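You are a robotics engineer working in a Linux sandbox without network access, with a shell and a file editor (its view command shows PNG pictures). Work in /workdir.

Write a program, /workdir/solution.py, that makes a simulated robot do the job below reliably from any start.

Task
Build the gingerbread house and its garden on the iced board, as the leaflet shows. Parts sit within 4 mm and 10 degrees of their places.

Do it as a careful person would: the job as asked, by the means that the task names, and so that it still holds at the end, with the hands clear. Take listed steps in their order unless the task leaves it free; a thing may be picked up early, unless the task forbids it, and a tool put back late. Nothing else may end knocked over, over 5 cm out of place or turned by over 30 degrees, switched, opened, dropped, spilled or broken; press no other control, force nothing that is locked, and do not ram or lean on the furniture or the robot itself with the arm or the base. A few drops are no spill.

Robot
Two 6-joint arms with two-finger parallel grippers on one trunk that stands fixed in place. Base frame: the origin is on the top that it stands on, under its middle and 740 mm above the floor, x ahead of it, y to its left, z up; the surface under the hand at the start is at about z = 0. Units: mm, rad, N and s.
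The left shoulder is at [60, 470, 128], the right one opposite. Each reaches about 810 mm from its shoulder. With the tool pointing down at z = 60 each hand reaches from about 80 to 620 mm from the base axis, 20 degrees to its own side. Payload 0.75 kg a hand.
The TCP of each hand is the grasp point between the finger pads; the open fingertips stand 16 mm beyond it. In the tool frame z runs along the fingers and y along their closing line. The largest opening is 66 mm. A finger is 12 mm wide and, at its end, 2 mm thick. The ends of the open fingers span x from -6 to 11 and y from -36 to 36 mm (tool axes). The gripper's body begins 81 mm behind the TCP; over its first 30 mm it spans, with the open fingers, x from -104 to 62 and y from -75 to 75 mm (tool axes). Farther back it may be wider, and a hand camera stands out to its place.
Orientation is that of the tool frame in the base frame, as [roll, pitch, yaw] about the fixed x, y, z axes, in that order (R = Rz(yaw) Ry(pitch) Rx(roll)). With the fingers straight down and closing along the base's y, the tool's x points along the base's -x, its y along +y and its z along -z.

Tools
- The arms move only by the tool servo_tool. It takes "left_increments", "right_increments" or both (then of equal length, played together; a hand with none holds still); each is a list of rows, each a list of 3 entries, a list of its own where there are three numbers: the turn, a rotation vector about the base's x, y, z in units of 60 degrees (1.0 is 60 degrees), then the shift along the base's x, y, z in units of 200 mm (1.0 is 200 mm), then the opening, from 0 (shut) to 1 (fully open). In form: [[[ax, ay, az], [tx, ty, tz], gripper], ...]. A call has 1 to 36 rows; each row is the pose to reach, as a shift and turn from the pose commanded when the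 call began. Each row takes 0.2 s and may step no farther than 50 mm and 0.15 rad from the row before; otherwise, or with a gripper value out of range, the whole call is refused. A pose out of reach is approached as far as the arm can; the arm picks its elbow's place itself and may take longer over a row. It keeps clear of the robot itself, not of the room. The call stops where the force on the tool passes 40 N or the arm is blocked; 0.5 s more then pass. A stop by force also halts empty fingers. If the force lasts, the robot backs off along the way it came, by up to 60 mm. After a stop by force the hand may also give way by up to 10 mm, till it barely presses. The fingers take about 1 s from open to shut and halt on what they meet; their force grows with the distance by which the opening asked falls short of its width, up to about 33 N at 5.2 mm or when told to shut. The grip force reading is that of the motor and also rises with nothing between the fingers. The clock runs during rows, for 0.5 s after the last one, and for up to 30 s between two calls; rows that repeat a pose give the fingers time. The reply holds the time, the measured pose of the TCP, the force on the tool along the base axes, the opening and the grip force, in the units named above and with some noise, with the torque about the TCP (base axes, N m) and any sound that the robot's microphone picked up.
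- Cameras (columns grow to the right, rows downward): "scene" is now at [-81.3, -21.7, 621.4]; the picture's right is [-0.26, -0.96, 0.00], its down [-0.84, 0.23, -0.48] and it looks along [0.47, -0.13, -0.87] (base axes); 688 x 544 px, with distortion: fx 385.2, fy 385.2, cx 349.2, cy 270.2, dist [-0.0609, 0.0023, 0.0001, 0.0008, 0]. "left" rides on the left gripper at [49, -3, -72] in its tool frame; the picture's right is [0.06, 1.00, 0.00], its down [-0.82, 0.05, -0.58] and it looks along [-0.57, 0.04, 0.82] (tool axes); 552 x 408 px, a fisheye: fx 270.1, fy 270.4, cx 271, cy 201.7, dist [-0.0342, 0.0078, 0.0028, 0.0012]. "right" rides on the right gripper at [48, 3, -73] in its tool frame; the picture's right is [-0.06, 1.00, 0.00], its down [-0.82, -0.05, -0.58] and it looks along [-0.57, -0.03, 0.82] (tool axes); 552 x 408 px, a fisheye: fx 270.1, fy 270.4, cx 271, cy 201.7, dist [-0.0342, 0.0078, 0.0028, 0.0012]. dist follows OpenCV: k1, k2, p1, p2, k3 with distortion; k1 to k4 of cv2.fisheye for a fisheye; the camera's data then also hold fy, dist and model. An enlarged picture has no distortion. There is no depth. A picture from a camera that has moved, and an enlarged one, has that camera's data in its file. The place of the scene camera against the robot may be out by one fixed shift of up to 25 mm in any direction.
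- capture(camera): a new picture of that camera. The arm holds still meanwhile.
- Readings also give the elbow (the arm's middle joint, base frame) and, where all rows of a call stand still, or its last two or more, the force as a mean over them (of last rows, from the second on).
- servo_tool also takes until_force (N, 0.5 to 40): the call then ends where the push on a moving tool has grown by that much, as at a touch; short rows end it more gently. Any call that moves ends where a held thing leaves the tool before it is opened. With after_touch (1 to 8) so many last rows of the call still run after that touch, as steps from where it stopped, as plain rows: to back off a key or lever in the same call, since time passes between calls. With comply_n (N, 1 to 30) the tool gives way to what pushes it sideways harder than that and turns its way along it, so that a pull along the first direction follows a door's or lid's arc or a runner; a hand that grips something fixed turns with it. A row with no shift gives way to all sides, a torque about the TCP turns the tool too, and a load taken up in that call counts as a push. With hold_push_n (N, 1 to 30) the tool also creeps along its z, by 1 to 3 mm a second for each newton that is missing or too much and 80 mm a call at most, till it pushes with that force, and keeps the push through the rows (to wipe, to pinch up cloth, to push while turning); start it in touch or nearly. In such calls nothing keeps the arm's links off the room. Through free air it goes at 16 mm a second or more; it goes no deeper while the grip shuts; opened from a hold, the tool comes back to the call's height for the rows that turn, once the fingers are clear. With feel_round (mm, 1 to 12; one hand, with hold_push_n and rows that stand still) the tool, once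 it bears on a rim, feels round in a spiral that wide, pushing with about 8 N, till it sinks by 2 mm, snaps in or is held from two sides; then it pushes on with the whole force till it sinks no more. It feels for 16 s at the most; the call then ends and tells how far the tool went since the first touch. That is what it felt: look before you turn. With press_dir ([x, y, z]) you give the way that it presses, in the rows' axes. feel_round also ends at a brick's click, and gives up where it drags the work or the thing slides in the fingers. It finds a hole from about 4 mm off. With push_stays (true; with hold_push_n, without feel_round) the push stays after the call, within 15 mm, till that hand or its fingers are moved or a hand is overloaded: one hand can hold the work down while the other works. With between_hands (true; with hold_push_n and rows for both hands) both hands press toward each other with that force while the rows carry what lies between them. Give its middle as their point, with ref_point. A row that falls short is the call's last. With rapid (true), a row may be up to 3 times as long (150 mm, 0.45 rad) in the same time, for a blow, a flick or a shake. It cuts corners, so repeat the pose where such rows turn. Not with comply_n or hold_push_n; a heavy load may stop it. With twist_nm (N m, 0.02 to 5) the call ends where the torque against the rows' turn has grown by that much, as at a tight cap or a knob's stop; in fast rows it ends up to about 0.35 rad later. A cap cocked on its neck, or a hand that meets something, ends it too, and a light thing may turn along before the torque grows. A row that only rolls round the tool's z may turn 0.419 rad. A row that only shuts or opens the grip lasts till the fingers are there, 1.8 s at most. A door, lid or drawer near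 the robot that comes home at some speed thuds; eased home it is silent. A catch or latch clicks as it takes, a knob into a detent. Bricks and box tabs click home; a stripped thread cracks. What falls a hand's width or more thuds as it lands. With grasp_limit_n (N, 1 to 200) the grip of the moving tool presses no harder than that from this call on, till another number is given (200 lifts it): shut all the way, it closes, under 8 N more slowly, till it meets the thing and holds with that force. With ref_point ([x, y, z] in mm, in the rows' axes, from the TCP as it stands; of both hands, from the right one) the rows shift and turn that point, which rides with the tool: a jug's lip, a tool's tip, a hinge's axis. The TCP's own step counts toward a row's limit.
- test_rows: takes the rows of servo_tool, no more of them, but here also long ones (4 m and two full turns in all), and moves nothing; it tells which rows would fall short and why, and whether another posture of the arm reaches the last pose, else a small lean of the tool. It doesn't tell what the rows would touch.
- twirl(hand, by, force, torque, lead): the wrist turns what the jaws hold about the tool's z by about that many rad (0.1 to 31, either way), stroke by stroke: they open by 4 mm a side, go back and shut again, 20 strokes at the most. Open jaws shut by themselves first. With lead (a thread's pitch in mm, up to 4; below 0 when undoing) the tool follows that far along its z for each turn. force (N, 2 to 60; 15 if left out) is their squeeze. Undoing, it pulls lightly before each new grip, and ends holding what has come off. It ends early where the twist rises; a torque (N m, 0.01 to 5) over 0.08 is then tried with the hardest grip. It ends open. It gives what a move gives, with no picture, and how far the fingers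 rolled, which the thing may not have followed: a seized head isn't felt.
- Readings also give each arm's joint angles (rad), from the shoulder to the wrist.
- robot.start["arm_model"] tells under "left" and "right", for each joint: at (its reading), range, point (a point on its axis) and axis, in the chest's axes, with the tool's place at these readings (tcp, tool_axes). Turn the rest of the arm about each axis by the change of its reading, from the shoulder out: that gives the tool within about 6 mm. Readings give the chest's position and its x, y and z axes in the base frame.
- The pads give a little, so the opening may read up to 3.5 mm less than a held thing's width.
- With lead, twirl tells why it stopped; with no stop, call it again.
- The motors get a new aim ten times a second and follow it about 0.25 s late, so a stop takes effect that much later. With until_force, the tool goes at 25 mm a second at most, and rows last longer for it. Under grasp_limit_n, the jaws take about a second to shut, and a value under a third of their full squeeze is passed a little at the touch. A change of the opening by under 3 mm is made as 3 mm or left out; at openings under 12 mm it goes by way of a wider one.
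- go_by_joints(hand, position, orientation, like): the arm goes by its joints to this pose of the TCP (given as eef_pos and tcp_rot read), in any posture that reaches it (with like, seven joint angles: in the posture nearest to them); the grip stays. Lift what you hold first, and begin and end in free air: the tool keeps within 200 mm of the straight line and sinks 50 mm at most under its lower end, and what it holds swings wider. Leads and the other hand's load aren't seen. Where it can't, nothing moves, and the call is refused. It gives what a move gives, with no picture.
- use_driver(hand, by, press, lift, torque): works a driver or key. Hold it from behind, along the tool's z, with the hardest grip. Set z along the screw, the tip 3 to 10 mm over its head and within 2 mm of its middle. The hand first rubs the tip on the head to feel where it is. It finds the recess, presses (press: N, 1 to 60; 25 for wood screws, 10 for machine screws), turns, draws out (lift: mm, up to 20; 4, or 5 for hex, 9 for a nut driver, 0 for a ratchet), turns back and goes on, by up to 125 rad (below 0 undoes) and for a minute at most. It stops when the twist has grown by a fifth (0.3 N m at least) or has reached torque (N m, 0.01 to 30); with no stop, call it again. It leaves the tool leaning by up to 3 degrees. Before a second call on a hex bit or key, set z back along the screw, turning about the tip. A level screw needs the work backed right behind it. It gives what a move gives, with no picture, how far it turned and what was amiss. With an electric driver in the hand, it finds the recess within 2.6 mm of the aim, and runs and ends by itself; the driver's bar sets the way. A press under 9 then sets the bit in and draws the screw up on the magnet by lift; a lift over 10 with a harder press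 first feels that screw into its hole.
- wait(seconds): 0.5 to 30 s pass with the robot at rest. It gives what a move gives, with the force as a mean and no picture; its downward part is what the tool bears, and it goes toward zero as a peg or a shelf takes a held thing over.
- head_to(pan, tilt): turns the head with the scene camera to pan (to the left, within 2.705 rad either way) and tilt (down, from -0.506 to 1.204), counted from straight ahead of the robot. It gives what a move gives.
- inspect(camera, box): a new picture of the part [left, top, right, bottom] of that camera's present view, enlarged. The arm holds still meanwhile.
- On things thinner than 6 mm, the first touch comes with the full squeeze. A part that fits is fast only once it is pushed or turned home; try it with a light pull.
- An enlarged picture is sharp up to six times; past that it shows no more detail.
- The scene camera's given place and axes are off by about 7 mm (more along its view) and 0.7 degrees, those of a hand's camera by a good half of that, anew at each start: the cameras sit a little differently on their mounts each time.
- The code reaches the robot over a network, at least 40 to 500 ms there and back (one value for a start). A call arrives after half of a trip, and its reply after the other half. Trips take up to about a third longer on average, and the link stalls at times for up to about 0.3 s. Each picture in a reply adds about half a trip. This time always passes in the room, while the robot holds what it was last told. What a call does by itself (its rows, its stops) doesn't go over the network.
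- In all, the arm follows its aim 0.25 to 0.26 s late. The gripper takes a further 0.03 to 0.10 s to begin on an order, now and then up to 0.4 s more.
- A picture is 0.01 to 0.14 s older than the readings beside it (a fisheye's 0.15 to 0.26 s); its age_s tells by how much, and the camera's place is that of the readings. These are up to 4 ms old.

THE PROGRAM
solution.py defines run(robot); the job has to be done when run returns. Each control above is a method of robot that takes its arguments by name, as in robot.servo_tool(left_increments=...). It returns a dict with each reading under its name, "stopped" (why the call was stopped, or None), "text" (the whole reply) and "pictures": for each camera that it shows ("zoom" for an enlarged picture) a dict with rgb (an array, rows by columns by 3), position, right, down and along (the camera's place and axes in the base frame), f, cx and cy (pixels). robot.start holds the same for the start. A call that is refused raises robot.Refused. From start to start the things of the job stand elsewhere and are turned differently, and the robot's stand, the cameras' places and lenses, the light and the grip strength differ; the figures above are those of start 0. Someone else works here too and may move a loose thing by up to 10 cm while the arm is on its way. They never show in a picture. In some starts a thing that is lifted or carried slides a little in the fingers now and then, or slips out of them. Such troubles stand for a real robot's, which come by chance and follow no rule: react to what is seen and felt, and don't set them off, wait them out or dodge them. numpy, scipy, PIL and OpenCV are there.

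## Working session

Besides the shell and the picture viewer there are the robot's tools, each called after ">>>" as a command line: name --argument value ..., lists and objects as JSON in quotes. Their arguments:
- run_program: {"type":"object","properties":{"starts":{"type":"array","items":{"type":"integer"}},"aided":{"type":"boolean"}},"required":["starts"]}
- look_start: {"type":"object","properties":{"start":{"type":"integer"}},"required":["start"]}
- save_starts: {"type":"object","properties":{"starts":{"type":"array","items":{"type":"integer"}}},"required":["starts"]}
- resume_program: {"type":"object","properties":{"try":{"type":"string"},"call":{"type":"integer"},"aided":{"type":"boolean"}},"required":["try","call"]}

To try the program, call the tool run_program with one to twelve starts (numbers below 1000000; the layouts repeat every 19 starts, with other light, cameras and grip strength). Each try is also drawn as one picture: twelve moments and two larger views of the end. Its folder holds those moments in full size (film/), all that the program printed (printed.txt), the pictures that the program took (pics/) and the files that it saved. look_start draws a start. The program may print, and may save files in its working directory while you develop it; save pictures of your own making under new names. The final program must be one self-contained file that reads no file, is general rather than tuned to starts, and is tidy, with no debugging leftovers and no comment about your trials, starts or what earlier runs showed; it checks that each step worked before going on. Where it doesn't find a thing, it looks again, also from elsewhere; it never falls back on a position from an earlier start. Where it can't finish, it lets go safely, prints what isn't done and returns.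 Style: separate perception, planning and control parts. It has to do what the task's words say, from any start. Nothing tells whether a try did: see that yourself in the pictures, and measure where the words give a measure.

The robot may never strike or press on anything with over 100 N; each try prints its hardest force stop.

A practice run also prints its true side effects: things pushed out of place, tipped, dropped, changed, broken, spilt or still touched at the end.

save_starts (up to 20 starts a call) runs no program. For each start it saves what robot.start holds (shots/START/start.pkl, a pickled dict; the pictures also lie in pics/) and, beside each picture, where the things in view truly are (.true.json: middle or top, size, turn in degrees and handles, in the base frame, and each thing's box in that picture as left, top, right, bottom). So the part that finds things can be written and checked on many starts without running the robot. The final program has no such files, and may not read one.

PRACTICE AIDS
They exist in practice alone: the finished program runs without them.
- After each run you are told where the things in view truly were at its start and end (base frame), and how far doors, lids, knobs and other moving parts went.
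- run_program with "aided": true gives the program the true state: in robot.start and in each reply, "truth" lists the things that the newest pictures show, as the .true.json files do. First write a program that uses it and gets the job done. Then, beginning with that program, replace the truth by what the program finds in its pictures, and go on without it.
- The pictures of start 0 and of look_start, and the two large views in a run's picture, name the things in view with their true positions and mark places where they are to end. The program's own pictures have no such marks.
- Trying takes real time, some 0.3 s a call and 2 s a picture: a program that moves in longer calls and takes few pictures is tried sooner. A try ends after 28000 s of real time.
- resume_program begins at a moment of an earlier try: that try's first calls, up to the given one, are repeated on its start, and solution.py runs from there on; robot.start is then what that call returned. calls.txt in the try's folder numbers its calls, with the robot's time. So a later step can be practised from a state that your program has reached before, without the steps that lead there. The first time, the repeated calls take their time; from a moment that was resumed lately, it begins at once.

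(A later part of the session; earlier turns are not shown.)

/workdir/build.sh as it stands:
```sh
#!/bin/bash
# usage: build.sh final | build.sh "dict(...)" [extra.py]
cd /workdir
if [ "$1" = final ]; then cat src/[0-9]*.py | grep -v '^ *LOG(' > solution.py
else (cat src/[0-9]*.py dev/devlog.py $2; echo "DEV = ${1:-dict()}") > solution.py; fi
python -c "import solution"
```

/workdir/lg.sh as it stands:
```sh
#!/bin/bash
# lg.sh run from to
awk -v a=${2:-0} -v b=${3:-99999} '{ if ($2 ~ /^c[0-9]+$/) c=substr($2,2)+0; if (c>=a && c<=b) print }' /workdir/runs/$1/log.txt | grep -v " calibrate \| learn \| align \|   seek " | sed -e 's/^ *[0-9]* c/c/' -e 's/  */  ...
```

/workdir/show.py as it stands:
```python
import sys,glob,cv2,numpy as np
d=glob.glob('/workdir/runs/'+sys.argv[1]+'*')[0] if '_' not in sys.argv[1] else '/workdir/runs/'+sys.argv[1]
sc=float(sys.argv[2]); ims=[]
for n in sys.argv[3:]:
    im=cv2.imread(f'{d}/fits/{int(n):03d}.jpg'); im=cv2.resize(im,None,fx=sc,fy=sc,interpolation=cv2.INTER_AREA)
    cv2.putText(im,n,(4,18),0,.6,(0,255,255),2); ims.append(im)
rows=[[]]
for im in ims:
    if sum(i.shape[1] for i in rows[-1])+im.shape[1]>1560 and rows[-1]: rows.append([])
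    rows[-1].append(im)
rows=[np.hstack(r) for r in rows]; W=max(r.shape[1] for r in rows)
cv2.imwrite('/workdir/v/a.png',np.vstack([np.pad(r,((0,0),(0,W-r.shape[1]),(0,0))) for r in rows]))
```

>>> run_program --starts '[38]' --aided true

```text
start 38: the program ran to its end; ended at 1244 s after 615 calls; force stops 0; side effects: none; picture: runs/022_start38/film.png
truly, at the start (base frame, mm): iced cake board middle [342.0, -131.0, 11.0], turned 87.0 degrees; window gable middle [492.0, 106.0, 62.0], turned -94.0 degrees; door gable middle [450.0, 109.0, 62.0], turned -94.0 degrees; gingerbread wall middle [366.0, 115.0, 40.0], turned -94.0 degrees; gingerbread wall middle [408.0, 112.0, 40.0], turned -94.0 degrees; gingerbread roof middle [263.0, 96.0, 10.0], turned -104.0 degrees; gingerbread roof middle [193.0, 260.0, 10.0], turned -89.0 degrees; gingerbread chimney middle [97.0, 31.0, 20.0], turned 159.0 degrees; gingerbread tree middle [432.0, -332.0, 50.0], turned -95.0 degrees; gingerbread tree middle [474.0, -335.0, 50.0], turned -95.0 degrees; gingerbread man middle [390.0, -328.0, 44.0], turned -95.0 degrees; sugar snowman middle [138.0, -251.0, 24.0], turned -139.0 degrees; gingerbread fence middle [307.0, -321.0, 29.0], turned -95.0 degrees; gingerbread fence middle [349.0, -325.0, 29.0], turned -95.0 degrees; red gumdrop middle [212.0, -531.0, 9.0], turned -11.0 degrees; red gumdrop middle [179.0, -83.0, 9.0], turned -99.0 degrees
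truly, at the end (base frame, mm): iced cake board middle [342.0, -126.0, 11.0], turned 88.0 degrees; window gable middle [492.0, 106.0, 62.0], turned -94.0 degrees; door gable middle [450.0, 109.0, 62.0], turned -94.0 degrees; gingerbread wall middle [366.0, 115.0, 40.0], turned -94.0 degrees; gingerbread wall middle [408.0, 112.0, 40.0], turned -94.0 degrees; gingerbread roof middle [263.0, 96.0, 10.0], turned -104.0 degrees; gingerbread roof middle [193.0, 260.0, 10.0], turned -89.0 degrees; gingerbread chimney middle [97.0, 31.0, 20.0], turned 159.0 degrees; gingerbread tree middle [360.0, -283.0, 36.0], turned 85.0 degrees; gingerbread tree middle [287.0, -225.0, 54.0], turned -93.0 degrees; gingerbread man middle [380.0, -215.0, 48.0], turned -95.0 degrees; sugar snowman middle [388.0, -41.0, 38.0], turned -87.0 degrees; gingerbread fence middle [414.0, -214.0, 25.0], turned -121.0 degrees; gingerbread fence middle [347.0, -337.0, 29.0], turned -95.0 degrees; red gumdrop middle [212.0, -531.0, 9.0], turned -11.0 degrees; red gumdrop middle [366.0, -154.0, 23.0], turned -36.0 degrees
left tree: the right arm was stopped: dropped for a test
left tree: the right arm was stopped: dropped for a test
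left tree: the tree has slid in the fingers
man: the right arm was stopped: dropped for a test
man: the man has slid in the fingers
left fence: the right arm was stopped: dropped for a test
left fence: the fence isn't where it was
left fence: the right arm was stopped: dropped for a test
left fence: the fence didn't go home
GIVE UP left fence
right tree: no tree is to be seen
real 2008 s, robot calls 1517 s, cpu 460 s
```

```bash
cd /workdir; ./lg.sh 022_start38 0 9999 170 | grep -v "settle\|agreement\|lowered\| board \[" | tail -150
```

```text
c260 gripped man 5.30 6.80 [-1.3 0.5 1.7 -0.1 0.1 0.1]
c265 locate man True [2.8 -0.7 3.4 -0.8 0.3 -0.3] corr [0.1 -0.5 -0.4 0.1 0. 0.] #95 47/66 | 98/107 0/0 18/19 ERR [-0.4 -1.1 -1.2] tilt 1/0
 PRINT man: the man has slid in the fingers
c267 step man
c271 locate man True [1. 0.2 1.3 0.2 -0.9 -0.1] corr [0.6 -0.2 1. 0.1 0.1 0.] #96 41/58 | 150/167 43/45 81/85 ERR [0.5 -0.8 -0.5] tilt 46/46
c271 plan man right seat 0.05 [2.9 -0.1 58.7 0. -3. -0.] 30
c275 locate man True [-0.4 0.2 0.3 0. 0.9 -0.3] corr [-0.1 -0.1 0.2 0.1 0. -0.] #98 35/50 | 98/109 0/0 22/22 ERR [0.7 0.4 0.1] tilt 1/1
c279 locate man True [0. -0. -0. -0.2 -0. 0.6] corr [0.2 -0.1 -0.1 0. 0. 0.] #100 38/49 | 91/93 0/0 19/19 ERR [0.4 -0.2 0.5] tilt 0/1
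c288 locate man True [-0.9 -0.6 0.3 -0.4 0.3 -0.1] corr [0.2 -0.1 0.3 0. 0. -0.] #102 177/197 | 79/86 0/0 32/32 ERR [0.3 -0.1 -0.5] tilt 0/0
c288 placed man [-0.9 -0.6 0.3 -0.4 0.3 -0.1]
c291 confirm man True [-0.1 -0. 0. 0. 0.1 0.4] #103 101/107
c291 step snowman
c291 plan snowman right seat 0.04 [-0.2 -0.1 27.3 3. 0.8 -0.3] 45
c292 confirm snowman True [-0. 0. 0. 0. 0. -0.3] #104 118/120
c296 locate snowman True [-0.8 0.4 0. 0. -0. -0.3] corr [-0.1 0.3 0.5 -0.1 -0.2 0.] #105 178/187 ERR [-0.3 0.6 -0.4] tilt 0/0
c298 gripped snowman 24.20 25 [-0.8 0.9 1.8 -0.2 -0.1 0.]
c304 locate snowman True [-0. 0.3 0.3 0.4 -0. 0.2] corr [0. -0.1 0.1 -0.2 -0.1 0.1] #107 108/117 | 9/9 30/30 0/0 ERR [-0.3 -0.5 -0.3] tilt 1/0
c308 locate snowman True [0.1 -0. -0.1 0.1 -0.2 0.1] corr [0.5 0.2 0.3 -0.2 -0.1 0.1] #109 104/113 | 17/17 28/28 0/0 ERR [0.5 -0.7 -0.2] tilt 0/1
c315 locate snowman True [-0.7 -0.7 1.3 0.4 -0.4 0.1] corr [0.2 0.3 0.5 -0.2 -0.2 0.] #111 191/199 | 59/61 23/24 0/0 ERR [0. -0.4 -0.1] tilt 1/0
c315 placed snowman [-0.7 -0.7 1.3 0.4 -0.4 0.1]
c318 confirm snowman True [-0. 0.2 -0. 0.2 0.2 -0.] #112 83/85
c318 step left red gumdrop
c318 plan red gumdrop right seat 0.04 [5.4 -1.5 22.2 -0.4 -2.9 -0.] 30
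c319 confirm red gumdrop True [0. 0. -0. 0. -0. -0.2] #113 41/41
c322 locate red gumdrop True [0.3 0.2 0. -0. 0. -1.4] corr [-0. -0. 0.1 -0. -0. -0.] #114 88/88 ERR [0.4 0.6 -0.7] tilt 0/0
c324 gripped red gumdrop 16.50 17.80 [0.4 -2.1 1.8 0.3 0.1 0.]
c329 locate red gumdrop True [-0.4 -0. 0.9 0.3 1. -0.4] corr [0.3 -0.1 0.3 0.1 -0. 0.] #116 50/50 | 17/17 23/23 39/39 ERR [-0.1 -0.4 -0.1] tilt 1/0
c333 locate red gumdrop True [-0.1 0. 0.1 -0.2 0. -0.2] corr [0.2 -0.4 0.1 -0. -0. 0.] #118 46/46 | 14/14 21/21 34/34 ERR [-0.1 -0.6 0.2] tilt 0/1
c342 locate red gumdrop True [-1.4 -0.4 0.8 -0.6 2.2 -0.2] corr [0. -0.2 0.4 0.1 -0. 0.1] #120 65/68 | 21/25 29/29 36/36 ERR [0.1 -0.5 -1.] tilt 2/0
c342 placed red gumdrop [-1.4 -0.4 0.8 -0.6 2.2 -0.2]
c345 confirm red gumdrop True [-0.2 -0.1 -0. -0. 0. -0.] #121 25/29
c345 step left fence
c345 plan fence right seat 0.03 [3. 0. 29.5 0. 3.1 0.] 30
c346 confirm fence True [0.2 -0.3 0. -0.3 -0. 0.1] #122 208/214
c349 locate fence True [-0.1 -0.4 0.1 0.9 -0. -0.2] corr [-0.1 0. 0.6 0. -0. -0.] #123 158/203 ERR [-0.4 -1. -1.2] tilt 1/0
c351 gripped fence 5.70 6.80 [0.5 -1.1 1.4 0.2 -0.2 0.1]
c354 DROP fence at [381.6, -261.1, 124.4]
 PRINT left fence: the right arm was stopped: dropped for a test
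c358 step left fence
c360 examine fence [318. -622. 0.] 0.87 0.00 #124 0/336
c361 examine fence [318. -622. -0.] 0.87 0.00 #125 0/333
c362 examine fence [401. -553. 0.] 0.70 0.11 #126 16/147
c363 examine fence [375. -274. 0.] 0.82 0.14 #127 24/172
c368 examine fence [251. -588. -0.] 0.89 0.11 #128 27/235
c369 examine fence [251. -588. -0.] 0.89 0.12 #129 25/210
c370 examine fence [249. -588. -0.] 0.89 0.12 #130 27/230
c371 examine fence [249. -589. -0.] 0.89 0.10 #131 25/248
c378 examine fence [380. -277. 14.] 0.79 0.10 #132 35/353
c379 examine fence [380. -280. 14.] 0.78 0.12 #133 26/224
c380 examine fence [220. 523. 0.] 0.44 0.08 #134 5/59
c381 examine fence [221. 524. -0.] 0.43 0.09 #135 5/58
c388 examine fence [253. -605. -0.] 0.88 0.18 #136 48/273
c389 examine fence [271. -620. 0.] 0.78 0.00 #137 0/341
c390 examine fence [260. -607. -0.] 0.86 0.02 #138 10/558
c391 examine fence [273. -619. -0.] 0.84 0.01 #139 8/550
c398 examine fence [273. 371. -0.] 0.56 0.05 #140 17/360
c399 examine fence [365. 440. 0.] 0.58 0.00 #141 0/181
c400 examine fence [580. 384. 0.] 0.53 0.20 #142 31/156
c401 examine fence [369. 450. -0.] 0.57 0.00 #143 0/83
c409 plan fence right seat 0.03 [3. 0. 29.5 0. 3.1 0.] 30
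c410 confirm fence True [-4.5 -0.4 -0. 0.4 -0.1 -1.] #144 138/218
c413 locate fence False [-0.1 -0.5 -0. -0.1 -0. 0.4] corr [-0. 0.1 -0. -0. 0. 0.] #145 78/193 ERR [-15.9 -0.3 -1.4] tilt 0/0
 PRINT left fence: the fence isn't where it was
c415 step left fence
c417 examine fence [316. -621. 0.] 0.87 0.00 #146 0/336
c418 examine fence [318. -622. -0.] 0.87 0.00 #147 0/333
c419 examine fence [401. -553. 0.] 0.70 0.10 #148 16/153
c420 examine fence [384. -282. 0.] 0.80 0.17 #149 21/125
c425 examine fence [252. -586. -0.] 0.88 0.12 #150 15/126
c426 examine fence [252. -586. 0.] 0.88 0.08 #151 15/180
c427 examine fence [253. -585. -0.] 0.88 0.08 #152 21/248
c428 examine fence [347. -246. 14.] 0.83 0.16 #153 30/188
c435 examine fence [380. -253. 14.] 0.79 0.20 #154 35/175
c436 examine fence [383. -256. 14.] 0.80 0.21 #155 27/130
c437 examine fence [388. -264. 14.] 0.80 0.17 #156 26/156
c438 examine fence [263. 353. -0.] 0.58 0.05 #157 5/103
c445 examine fence [252. -604. -0.] 0.89 0.20 #158 46/226
c446 examine fence [272. -621. -0.] 0.80 0.00 #159 0/346
c447 examine fence [266. -620. -0.] 0.84 0.00 #160 0/466
c448 examine fence [252. -601. -0.] 0.87 0.15 #161 37/243
c455 examine fence [273. 370. -0.] 0.56 0.08 #162 31/375
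c456 examine fence [365. 444. 0.] 0.56 0.00 #163 0/165
c457 examine fence [578. 383. 0.] 0.51 0.15 #164 26/171
c458 examine fence [372. 452. -0.] 0.55 0.00 #165 0/74
c465 examine fence [414. -190. 14.] 0.89 0.93 #166 225/241
c468 confirm fence True [2.6 0. -0.1 0. 0. 0.5] #167 144/151
c472 study fence [-0.4 2.5 -2.8 -1.5 -0.1 0.2] [406.8 -203.2 23.8 1.4 0.8 0.8] #168 144/158 | 299/319 ERR [-0.3 -0.8 -0.2] tilt 89/90
c474 plan fence right seat 0.24 [5. -0. 36. 3.1 0. 0.] 30
c475 confirm fence True [-0.4 -0.1 0. -0.6 0. 0.4] #169 137/214
c478 locate fence True [-0.7 -0.8 0. -0.5 -0. 0.2] corr [0.1 -0.1 0. 0. -0. 0.] #170 159/219 ERR [-16.9 -0.3 -1.3] tilt 1/0
c480 gripped fence 5.70 6.80 [-1.7 0.2 0.6 -0.2 -0. -0.3]
c483 DROP fence at [350.7, -319.7, 104.4]
 PRINT left fence: the right arm was stopped: dropped for a test
c488 confirm board True [5.2 0.2 0. -0.1 -0. 0.3] #171 638/656 19/52 77/82 54/56
c489 confirm fence True [4.6 0. -2.1 1.3 0.3 -0.2] #172 151/158
c489 step left fence
c491 examine fence [316. -621. 0.] 0.87 0.00 #173 0/337
c492 examine fence [318. -622. -0.] 0.87 0.00 #174 0/333
c493 examine fence [391. -276. 0.] 0.84 0.13 #175 25/193
c494 examine fence [401. -553. 0.] 0.70 0.11 #176 16/152
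c499 examine fence [328. -600. -0.] 0.55 0.01 #177 1/186
c500 examine fence [300. -618. -0.] 0 0.00 #178 0/0
c501 examine fence [330. -599. -0.] 0.61 0.04 #179 10/271
c502 examine fence [294. -585. 0.] 0.35 0.02 #180 1/44
c509 examine fence [389. -264. -0.] 0.82 0.16 #181 25/152
c510 examine fence [372. -284. 14.] 0.82 0.15 #182 36/237
c511 examine fence [372. -285. 14.] 0.82 0.16 #183 38/245
c512 examine fence [369. -286. 14.] 0.84 0.90 #184 366/408
c518 study fence [0.9 2. 0.2 0. -0.5 0.1] [356.1 -327.6 11.1 -0. -0. 1.5] #185 199/217 | 23/331 ERR [0.6 1. 0.5] tilt 1/0
c520 plan fence right seat 0.27 [-7.3 0. 36.3 0. 3. 0.] 30
c521 confirm fence True [0.6 2.1 -0.1 0.1 -0.1 -0.1] #186 196/213
c524 locate fence True [-0.2 -0.1 -0. 0.5 -0. 0.1] corr [-0. 0. -0.1 0. 0. 0.] #187 175/210 ERR [0.2 0.8 0.3] tilt 0/0
c526 gripped fence 5.50 6.80 [0.3 0.2 1.4 -0.1 -0.1 0.]
c532 locate fence True [0.1 -0.1 0.1 -0.3 -0.2 -0.2] corr [0.4 0.7 1.6 -0.2 -0.2 0.] #189 77/104 | 231/239 35/35 5/6 ERR [0.2 1. -1.] tilt 0/0
c536 locate fence True [0.2 0. -0.4 0. -0.2 0.] corr [0.5 0.1 0.2 -0.3 -0. 0.] #191 58/76 | 140/156 17/19 0/0 ERR [-0.3 0.3 -0.2] tilt 0/0
 PRINT left fence: the fence didn't go home
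c541 confirm man True [1.2 0. -0.1 -0.2 0. -0.5] #192 62/76
 PRINT GIVE UP left fence
c541 step fence
c545 locate fence True [0.2 -0.3 2.5 -0.5 -0.1 -0.2] corr [0.6 -0.2 0.8 0.1 0.2 0.] #193 58/77 | 317/338 31/34 63/66 ERR [0.2 -0.6 -1.] tilt 45/45
c545 plan fence right top 0.30 [-7.6 -0.1 32.7 -0. 3. 0.] 30
c549 locate fence True [0.1 -0.1 0.8 -0.4 0.2 -0.] corr [0.4 -0.1 0.6 0.1 0.1 -0.1] #194 93/111 | 180/189 31/31 37/37 ERR [0.2 -0.3 -0.3] tilt 1/0
c553 locate fence True [-0.1 -0. 0.1 -0.2 0.1 0.] corr [-0. -0.1 0.1 0.1 0. -0.1] #195 91/119 | 151/168 25/25 32/32 ERR [0.8 0.1 0.] tilt 1/0
c560 locate fence True [-1. 2.1 -0.1 -0.1 -0.1 0.4] corr [-0.2 0.5 0. 0.1 0.1 -0.1] #196 151/170 | 198/209 37/37 42/42 ERR [0.9 0.2 0.3] tilt 1/0
c560 placed fence [-1. 2.1 -0.1 -0.1 -0.1 0.4]
c563 confirm fence True [-0. -0.2 -0. -0.1 -0.1 -0.] #197 201/217
c563 step right tree
c565 examine tree [305. -620. -0.] 0.87 0.00 #198 0/272
c566 examine tree [305. -620. 0.] 0.86 0.00 #199 0/278
c567 examine tree [403. -551. -0.] 0.77 0.09 #200 12/139
c568 examine tree [396. -278. 0.] 0.91 0.34 #201 73/213
c573 examine tree [319. -610. 0.] 0.14 0.01 #202 1/96
c574 examine tree [350. -589. -0.] 0.29 0.00 #203 0/66
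c575 examine tree [350. -628. -0.] 0.55 0.00 #204 0/83
c576 examine tree [407. -600. 0.] 0.65 0.01 #205 2/331
c583 examine tree [387. -252. 0.] 0.83 0.38 #206 102/265
c584 examine tree [384. -264. 0.] 0.83 0.40 #207 95/238
c585 examine tree [260. 455. 0.] 0.51 0.00 #208 0/104
c592 examine tree [249. -602. -0.] 0.86 0.17 #209 30/174
c593 examine tree [288. -615. 0.] 0.86 0.00 #210 1/422
c594 examine tree [269. -611. -0.] 0.84 0.00 #211 0/504
c595 examine tree [417. -548. 0.] 0.80 0.09 #212 29/326
c602 examine tree [362. 431. -0.] 0.51 0.00 #213 0/166
c609 examine tree [477. -599. 0.] 0.68 0.02 #214 2/85
c610 examine tree [445. -573. -0.] 0.77 0.03 #215 7/253
c611 examine tree [440. -566. -0.] 0.74 0.00 #216 0/148
c612 examine tree [305. -252. 14.] 0.36 0.62 #217 5/8
 PRINT right tree: no tree is to be seen
c615 step right tree
 PRINT real 2008 s, robot calls 1517 s, cpu 460 s
```

View /workdir/runs/022_start38/film.png

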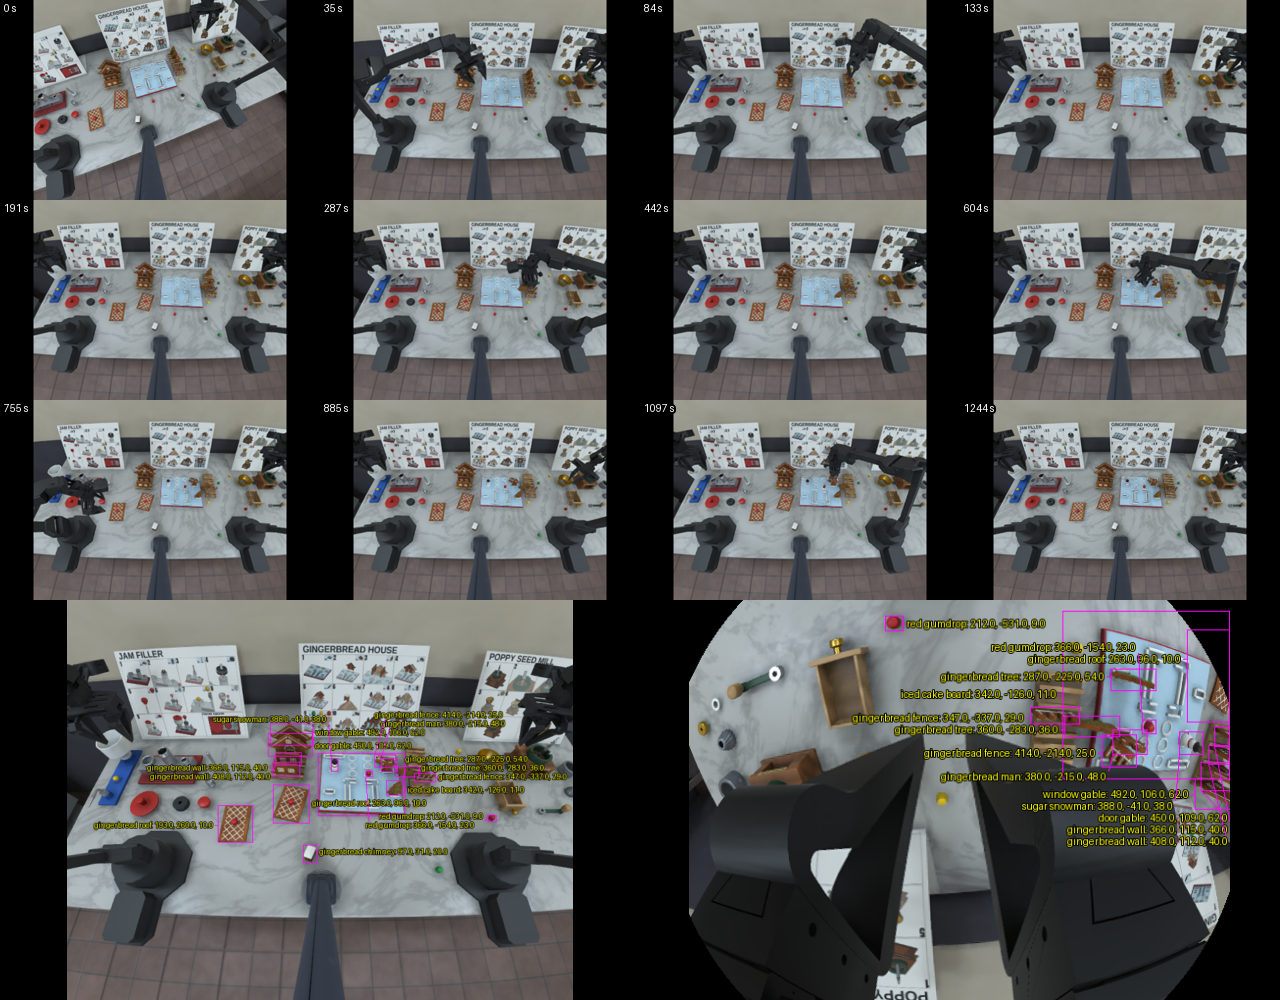

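```bash
cd /workdir; ./lg.sh 022_start38 60 260 170 | grep -v "settle\|agreement\|lowered\| board \[" | tail -70; python show.py 022_start38 0.62 127 132 201 206 207 166
```

```text
c97 DROP tree at [309.9, -236.5, 140.3]
 PRINT left tree: the right arm was stopped: dropped for a test
c101 step left tree
c103 examine tree [305. -620. -0.] 0.87 0.00 #41 0/272
c104 examine tree [305. -620. 0.] 0.86 0.00 #42 0/278
c105 examine tree [403. -551. -0.] 0.77 0.07 #43 13/184
c106 examine tree [403. -551. -0.] 0.76 0.08 #44 11/135
c111 examine tree [402. -565. 0.] 0.73 0.23 #45 25/109
c112 examine tree [396. -572. -0.] 0.72 0.20 #46 23/114
c113 examine tree [611. 510. -0.] 0.46 0.00 #47 0/100
c114 examine tree [402. -566. -0.] 0.75 0.17 #48 21/122
c121 examine tree [377. -276. 14.] 0.86 0.40 #49 76/192
c122 examine tree [376. -284. 14.] 0.87 0.39 #50 92/238
c123 examine tree [389. -266. 14.] 0.87 0.48 #51 38/80
c130 examine tree [250. -608. 0.] 0.86 0.19 #52 27/144
c131 examine tree [274. -620. 0.] 0.86 0.00 #53 1/394
c132 examine tree [278. -610. -0.] 0.84 0.02 #54 8/470
c133 examine tree [429. -542. 0.] 0.79 0.07 #55 31/420
c140 examine tree [380. 451. -0.] 0.52 0.00 #56 0/87
c148 plan tree right seat 0.00 [-3. -0. 69. 3.1 0. 0.] 40
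c149 confirm tree True [0.1 0.3 -0. 0.3 -0. 0.4] #57 238/242
c152 locate tree True [-0.2 -1. 0. -0.6 0.1 0.1] corr [0. -0.1 0. 0. 0.1 0.] #58 137/141 ERR [0.1 -0.1 -0.9] tilt 0/0
c154 gripped tree 5.90 6.80 [0.8 0.5 1.4 -0.2 -0. 0.]
c159 locate tree True [0.6 0.5 0.4 0.8 -0.5 0.2] corr [0.7 -0.3 0.9 -0. -0. 0.] #60 86/96 | 236/251 0/0 14/14 ERR [-0.4 0.3 -0.7] tilt 1/0
c161 DROP tree at [288.1, -224.0, 110.8]
 PRINT left tree: the right arm was stopped: dropped for a test
c166 confirm board True [0. 0. -0.1 -0. 0. 0.] #61 705/738
c166 step left tree
c168 examine tree [305. -620. -0.] 0.87 0.00 #62 0/272
c169 examine tree [296. -223. 14.] 0.93 0.99 #63 258/261
c170 examine tree [305. -620. 0.] 0.86 0.00 #64 0/278
c171 examine tree [403. -551. -0.] 0.77 0.06 #65 12/188
c172 examine tree [358. -265. 14.] 0.80 0.20 #66 18/91
c176 study tree [1.3 2.1 3.6 -0.2 -0. 0.1] [296.8 -224.7 11.8 0. -0. 1.5] #67 257/262 | 14/349 ERR [-0.2 -1. -2.4] tilt 0/0
c178 plan tree right seat 0.10 [-5.2 -0. 68.3 3.1 0. 0.3] 40
c179 confirm tree True [-0. 0. -0. -0. 0. -0.1] #68 258/260
c182 locate tree True [1.8 3.5 0.1 -0.1 -0.2 -0.7] corr [-0.3 0.4 0.4 -0.1 -0.1 -0.] #69 108/125 ERR [0.1 0.3 -5.9] tilt 0/0
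c184 gripped tree 5.70 6.80 [0.4 -1.4 0.5 0.1 0. -0.5]
c189 locate tree True [0.1 -1.3 4.3 -1.3 -0.3 0.7] corr [-0.4 0.6 0.1 -0.1 -0.1 0.] #71 48/72 | 212/224 31/32 13/13 ERR [-0.1 -1.2 -2.] tilt 2/1
 PRINT left tree: the tree has slid in the fingers
c191 step left tree
c195 locate tree True [-0.1 1.4 0.9 1.3 0.3 -1.9] corr [-0.2 -1.1 1.1 0.2 -0. 0.2] #72 43/54 | 266/280 41/42 89/92 ERR [-1.4 1.6 -1.6] tilt 44/45
c195 plan tree right seat 0.09 [-4.7 -0.1 62.7 -3.1 -0. -0.3] 40
c199 locate tree True [0.3 -0.7 0.3 -0.9 -0.3 1.6] corr [-0.4 0.2 0.5 -0.1 -0.1 0.1] #74 53/57 | 210/221 36/36 7/7 ERR [-0.3 -0.3 -0.9] tilt 1/1
c203 locate tree True [0.1 -0. -0.1 -0. -0.2 0.5] corr [-0.1 0.4 0.3 -0.2 -0.1 0.] #76 50/57 | 207/214 35/35 15/16 ERR [0.1 0. -0.5] tilt 0/1
c210 locate tree True [-0.1 0.2 0.1 -0.2 -0.1 -0.1] corr [-0.3 0.1 0.3 -0.1 -0.2 0.1] #78 105/114 | 249/251 27/27 16/16 ERR [0.3 -0.9 -1.1] tilt 0/0
c210 placed tree [-0.1 0.2 0.1 -0.2 -0.1 -0.1]
c213 confirm tree True [0.1 -0.2 -0. -0.1 -0. 0.] #79 252/260
c213 step man
c213 plan man right seat 0.05 [5.2 0. 65.3 -0. -3. -0.] 30
c214 confirm man True [0.2 0.1 0. 0. -0.1 0.1] #80 100/108
c217 locate man True [0.1 -1.1 -0. -0.4 0.1 -0.1] corr [0. 0.2 -0.1 -0. -0. -0.] #81 187/200 ERR [0.4 0.2 -0.5] tilt 0/0
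c219 gripped man 5.70 6.80 [-0.7 -0.1 2.1 0.1 0.2 0.2]
c222 DROP man at [390.7, -296.9, 110.5]
 PRINT man: the right arm was stopped: dropped for a test
c226 step man
c228 examine man [298. -619. -0.] 0.86 0.04 #82 6/143
c229 examine man [298. -619. -0.] 0.86 0.02 #83 3/145
c230 examine man [407. -550. -0.] 0.70 0.12 #84 12/102
c231 examine man [379. -279. 0.] 0.84 0.30 #85 32/106
c236 examine man [400. -584. -0.] 0.76 0.18 #86 43/240
c237 examine man [399. -574. 0.] 0.78 0.13 #87 30/237
c238 examine man [452. -583. 0.] 0.68 0.12 #88 26/211
c239 examine man [466. -561. 0.] 0.67 0.13 #89 27/213
c246 examine man [426. -283. 0.] 0.93 0.78 #90 79/101
c252 study man [-0.3 7.8 0.4 -0.7 0.6 4.2] [402. -299.9 15.4 -0. -0. 2.3] #91 69/86 | 0/208 ERR [-4.3 -1.4 -4.4] tilt 1/0
c254 plan man right seat 0.05 [5.2 0. 65.3 -0. -3. -0.] 30
c255 confirm man True [-0.4 7.8 -0. -0.7 0. 4.2] #92 71/89
c258 locate man True [1.3 -0.4 0. -1.3 0. -2.6] corr [0.2 0. 0.1 -0. 0. -0.] #93 99/143 ERR [-3.4 -1.1 -4.8] tilt 2/0
c260 gripped man 5.30 6.80 [-1.3 0.5 1.7 -0.1 0.1 0.1]
```

View /workdir/v/a.png

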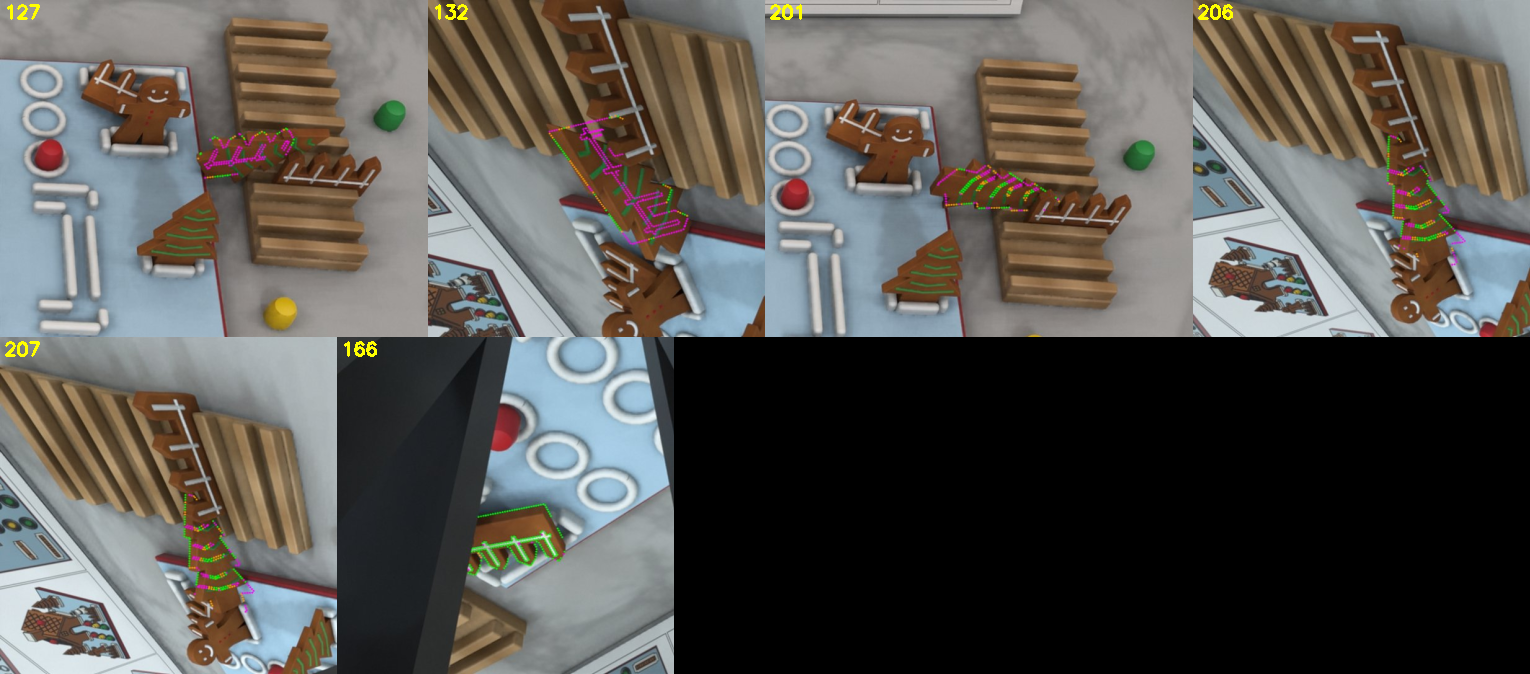

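```bash
cd /workdir; ./build.sh "dict()"; df -h /workdir | tail -1; du -sh runs
```

```text
/dev/vda        252G  9.2G   72G  12% /
7.6G	runs
```

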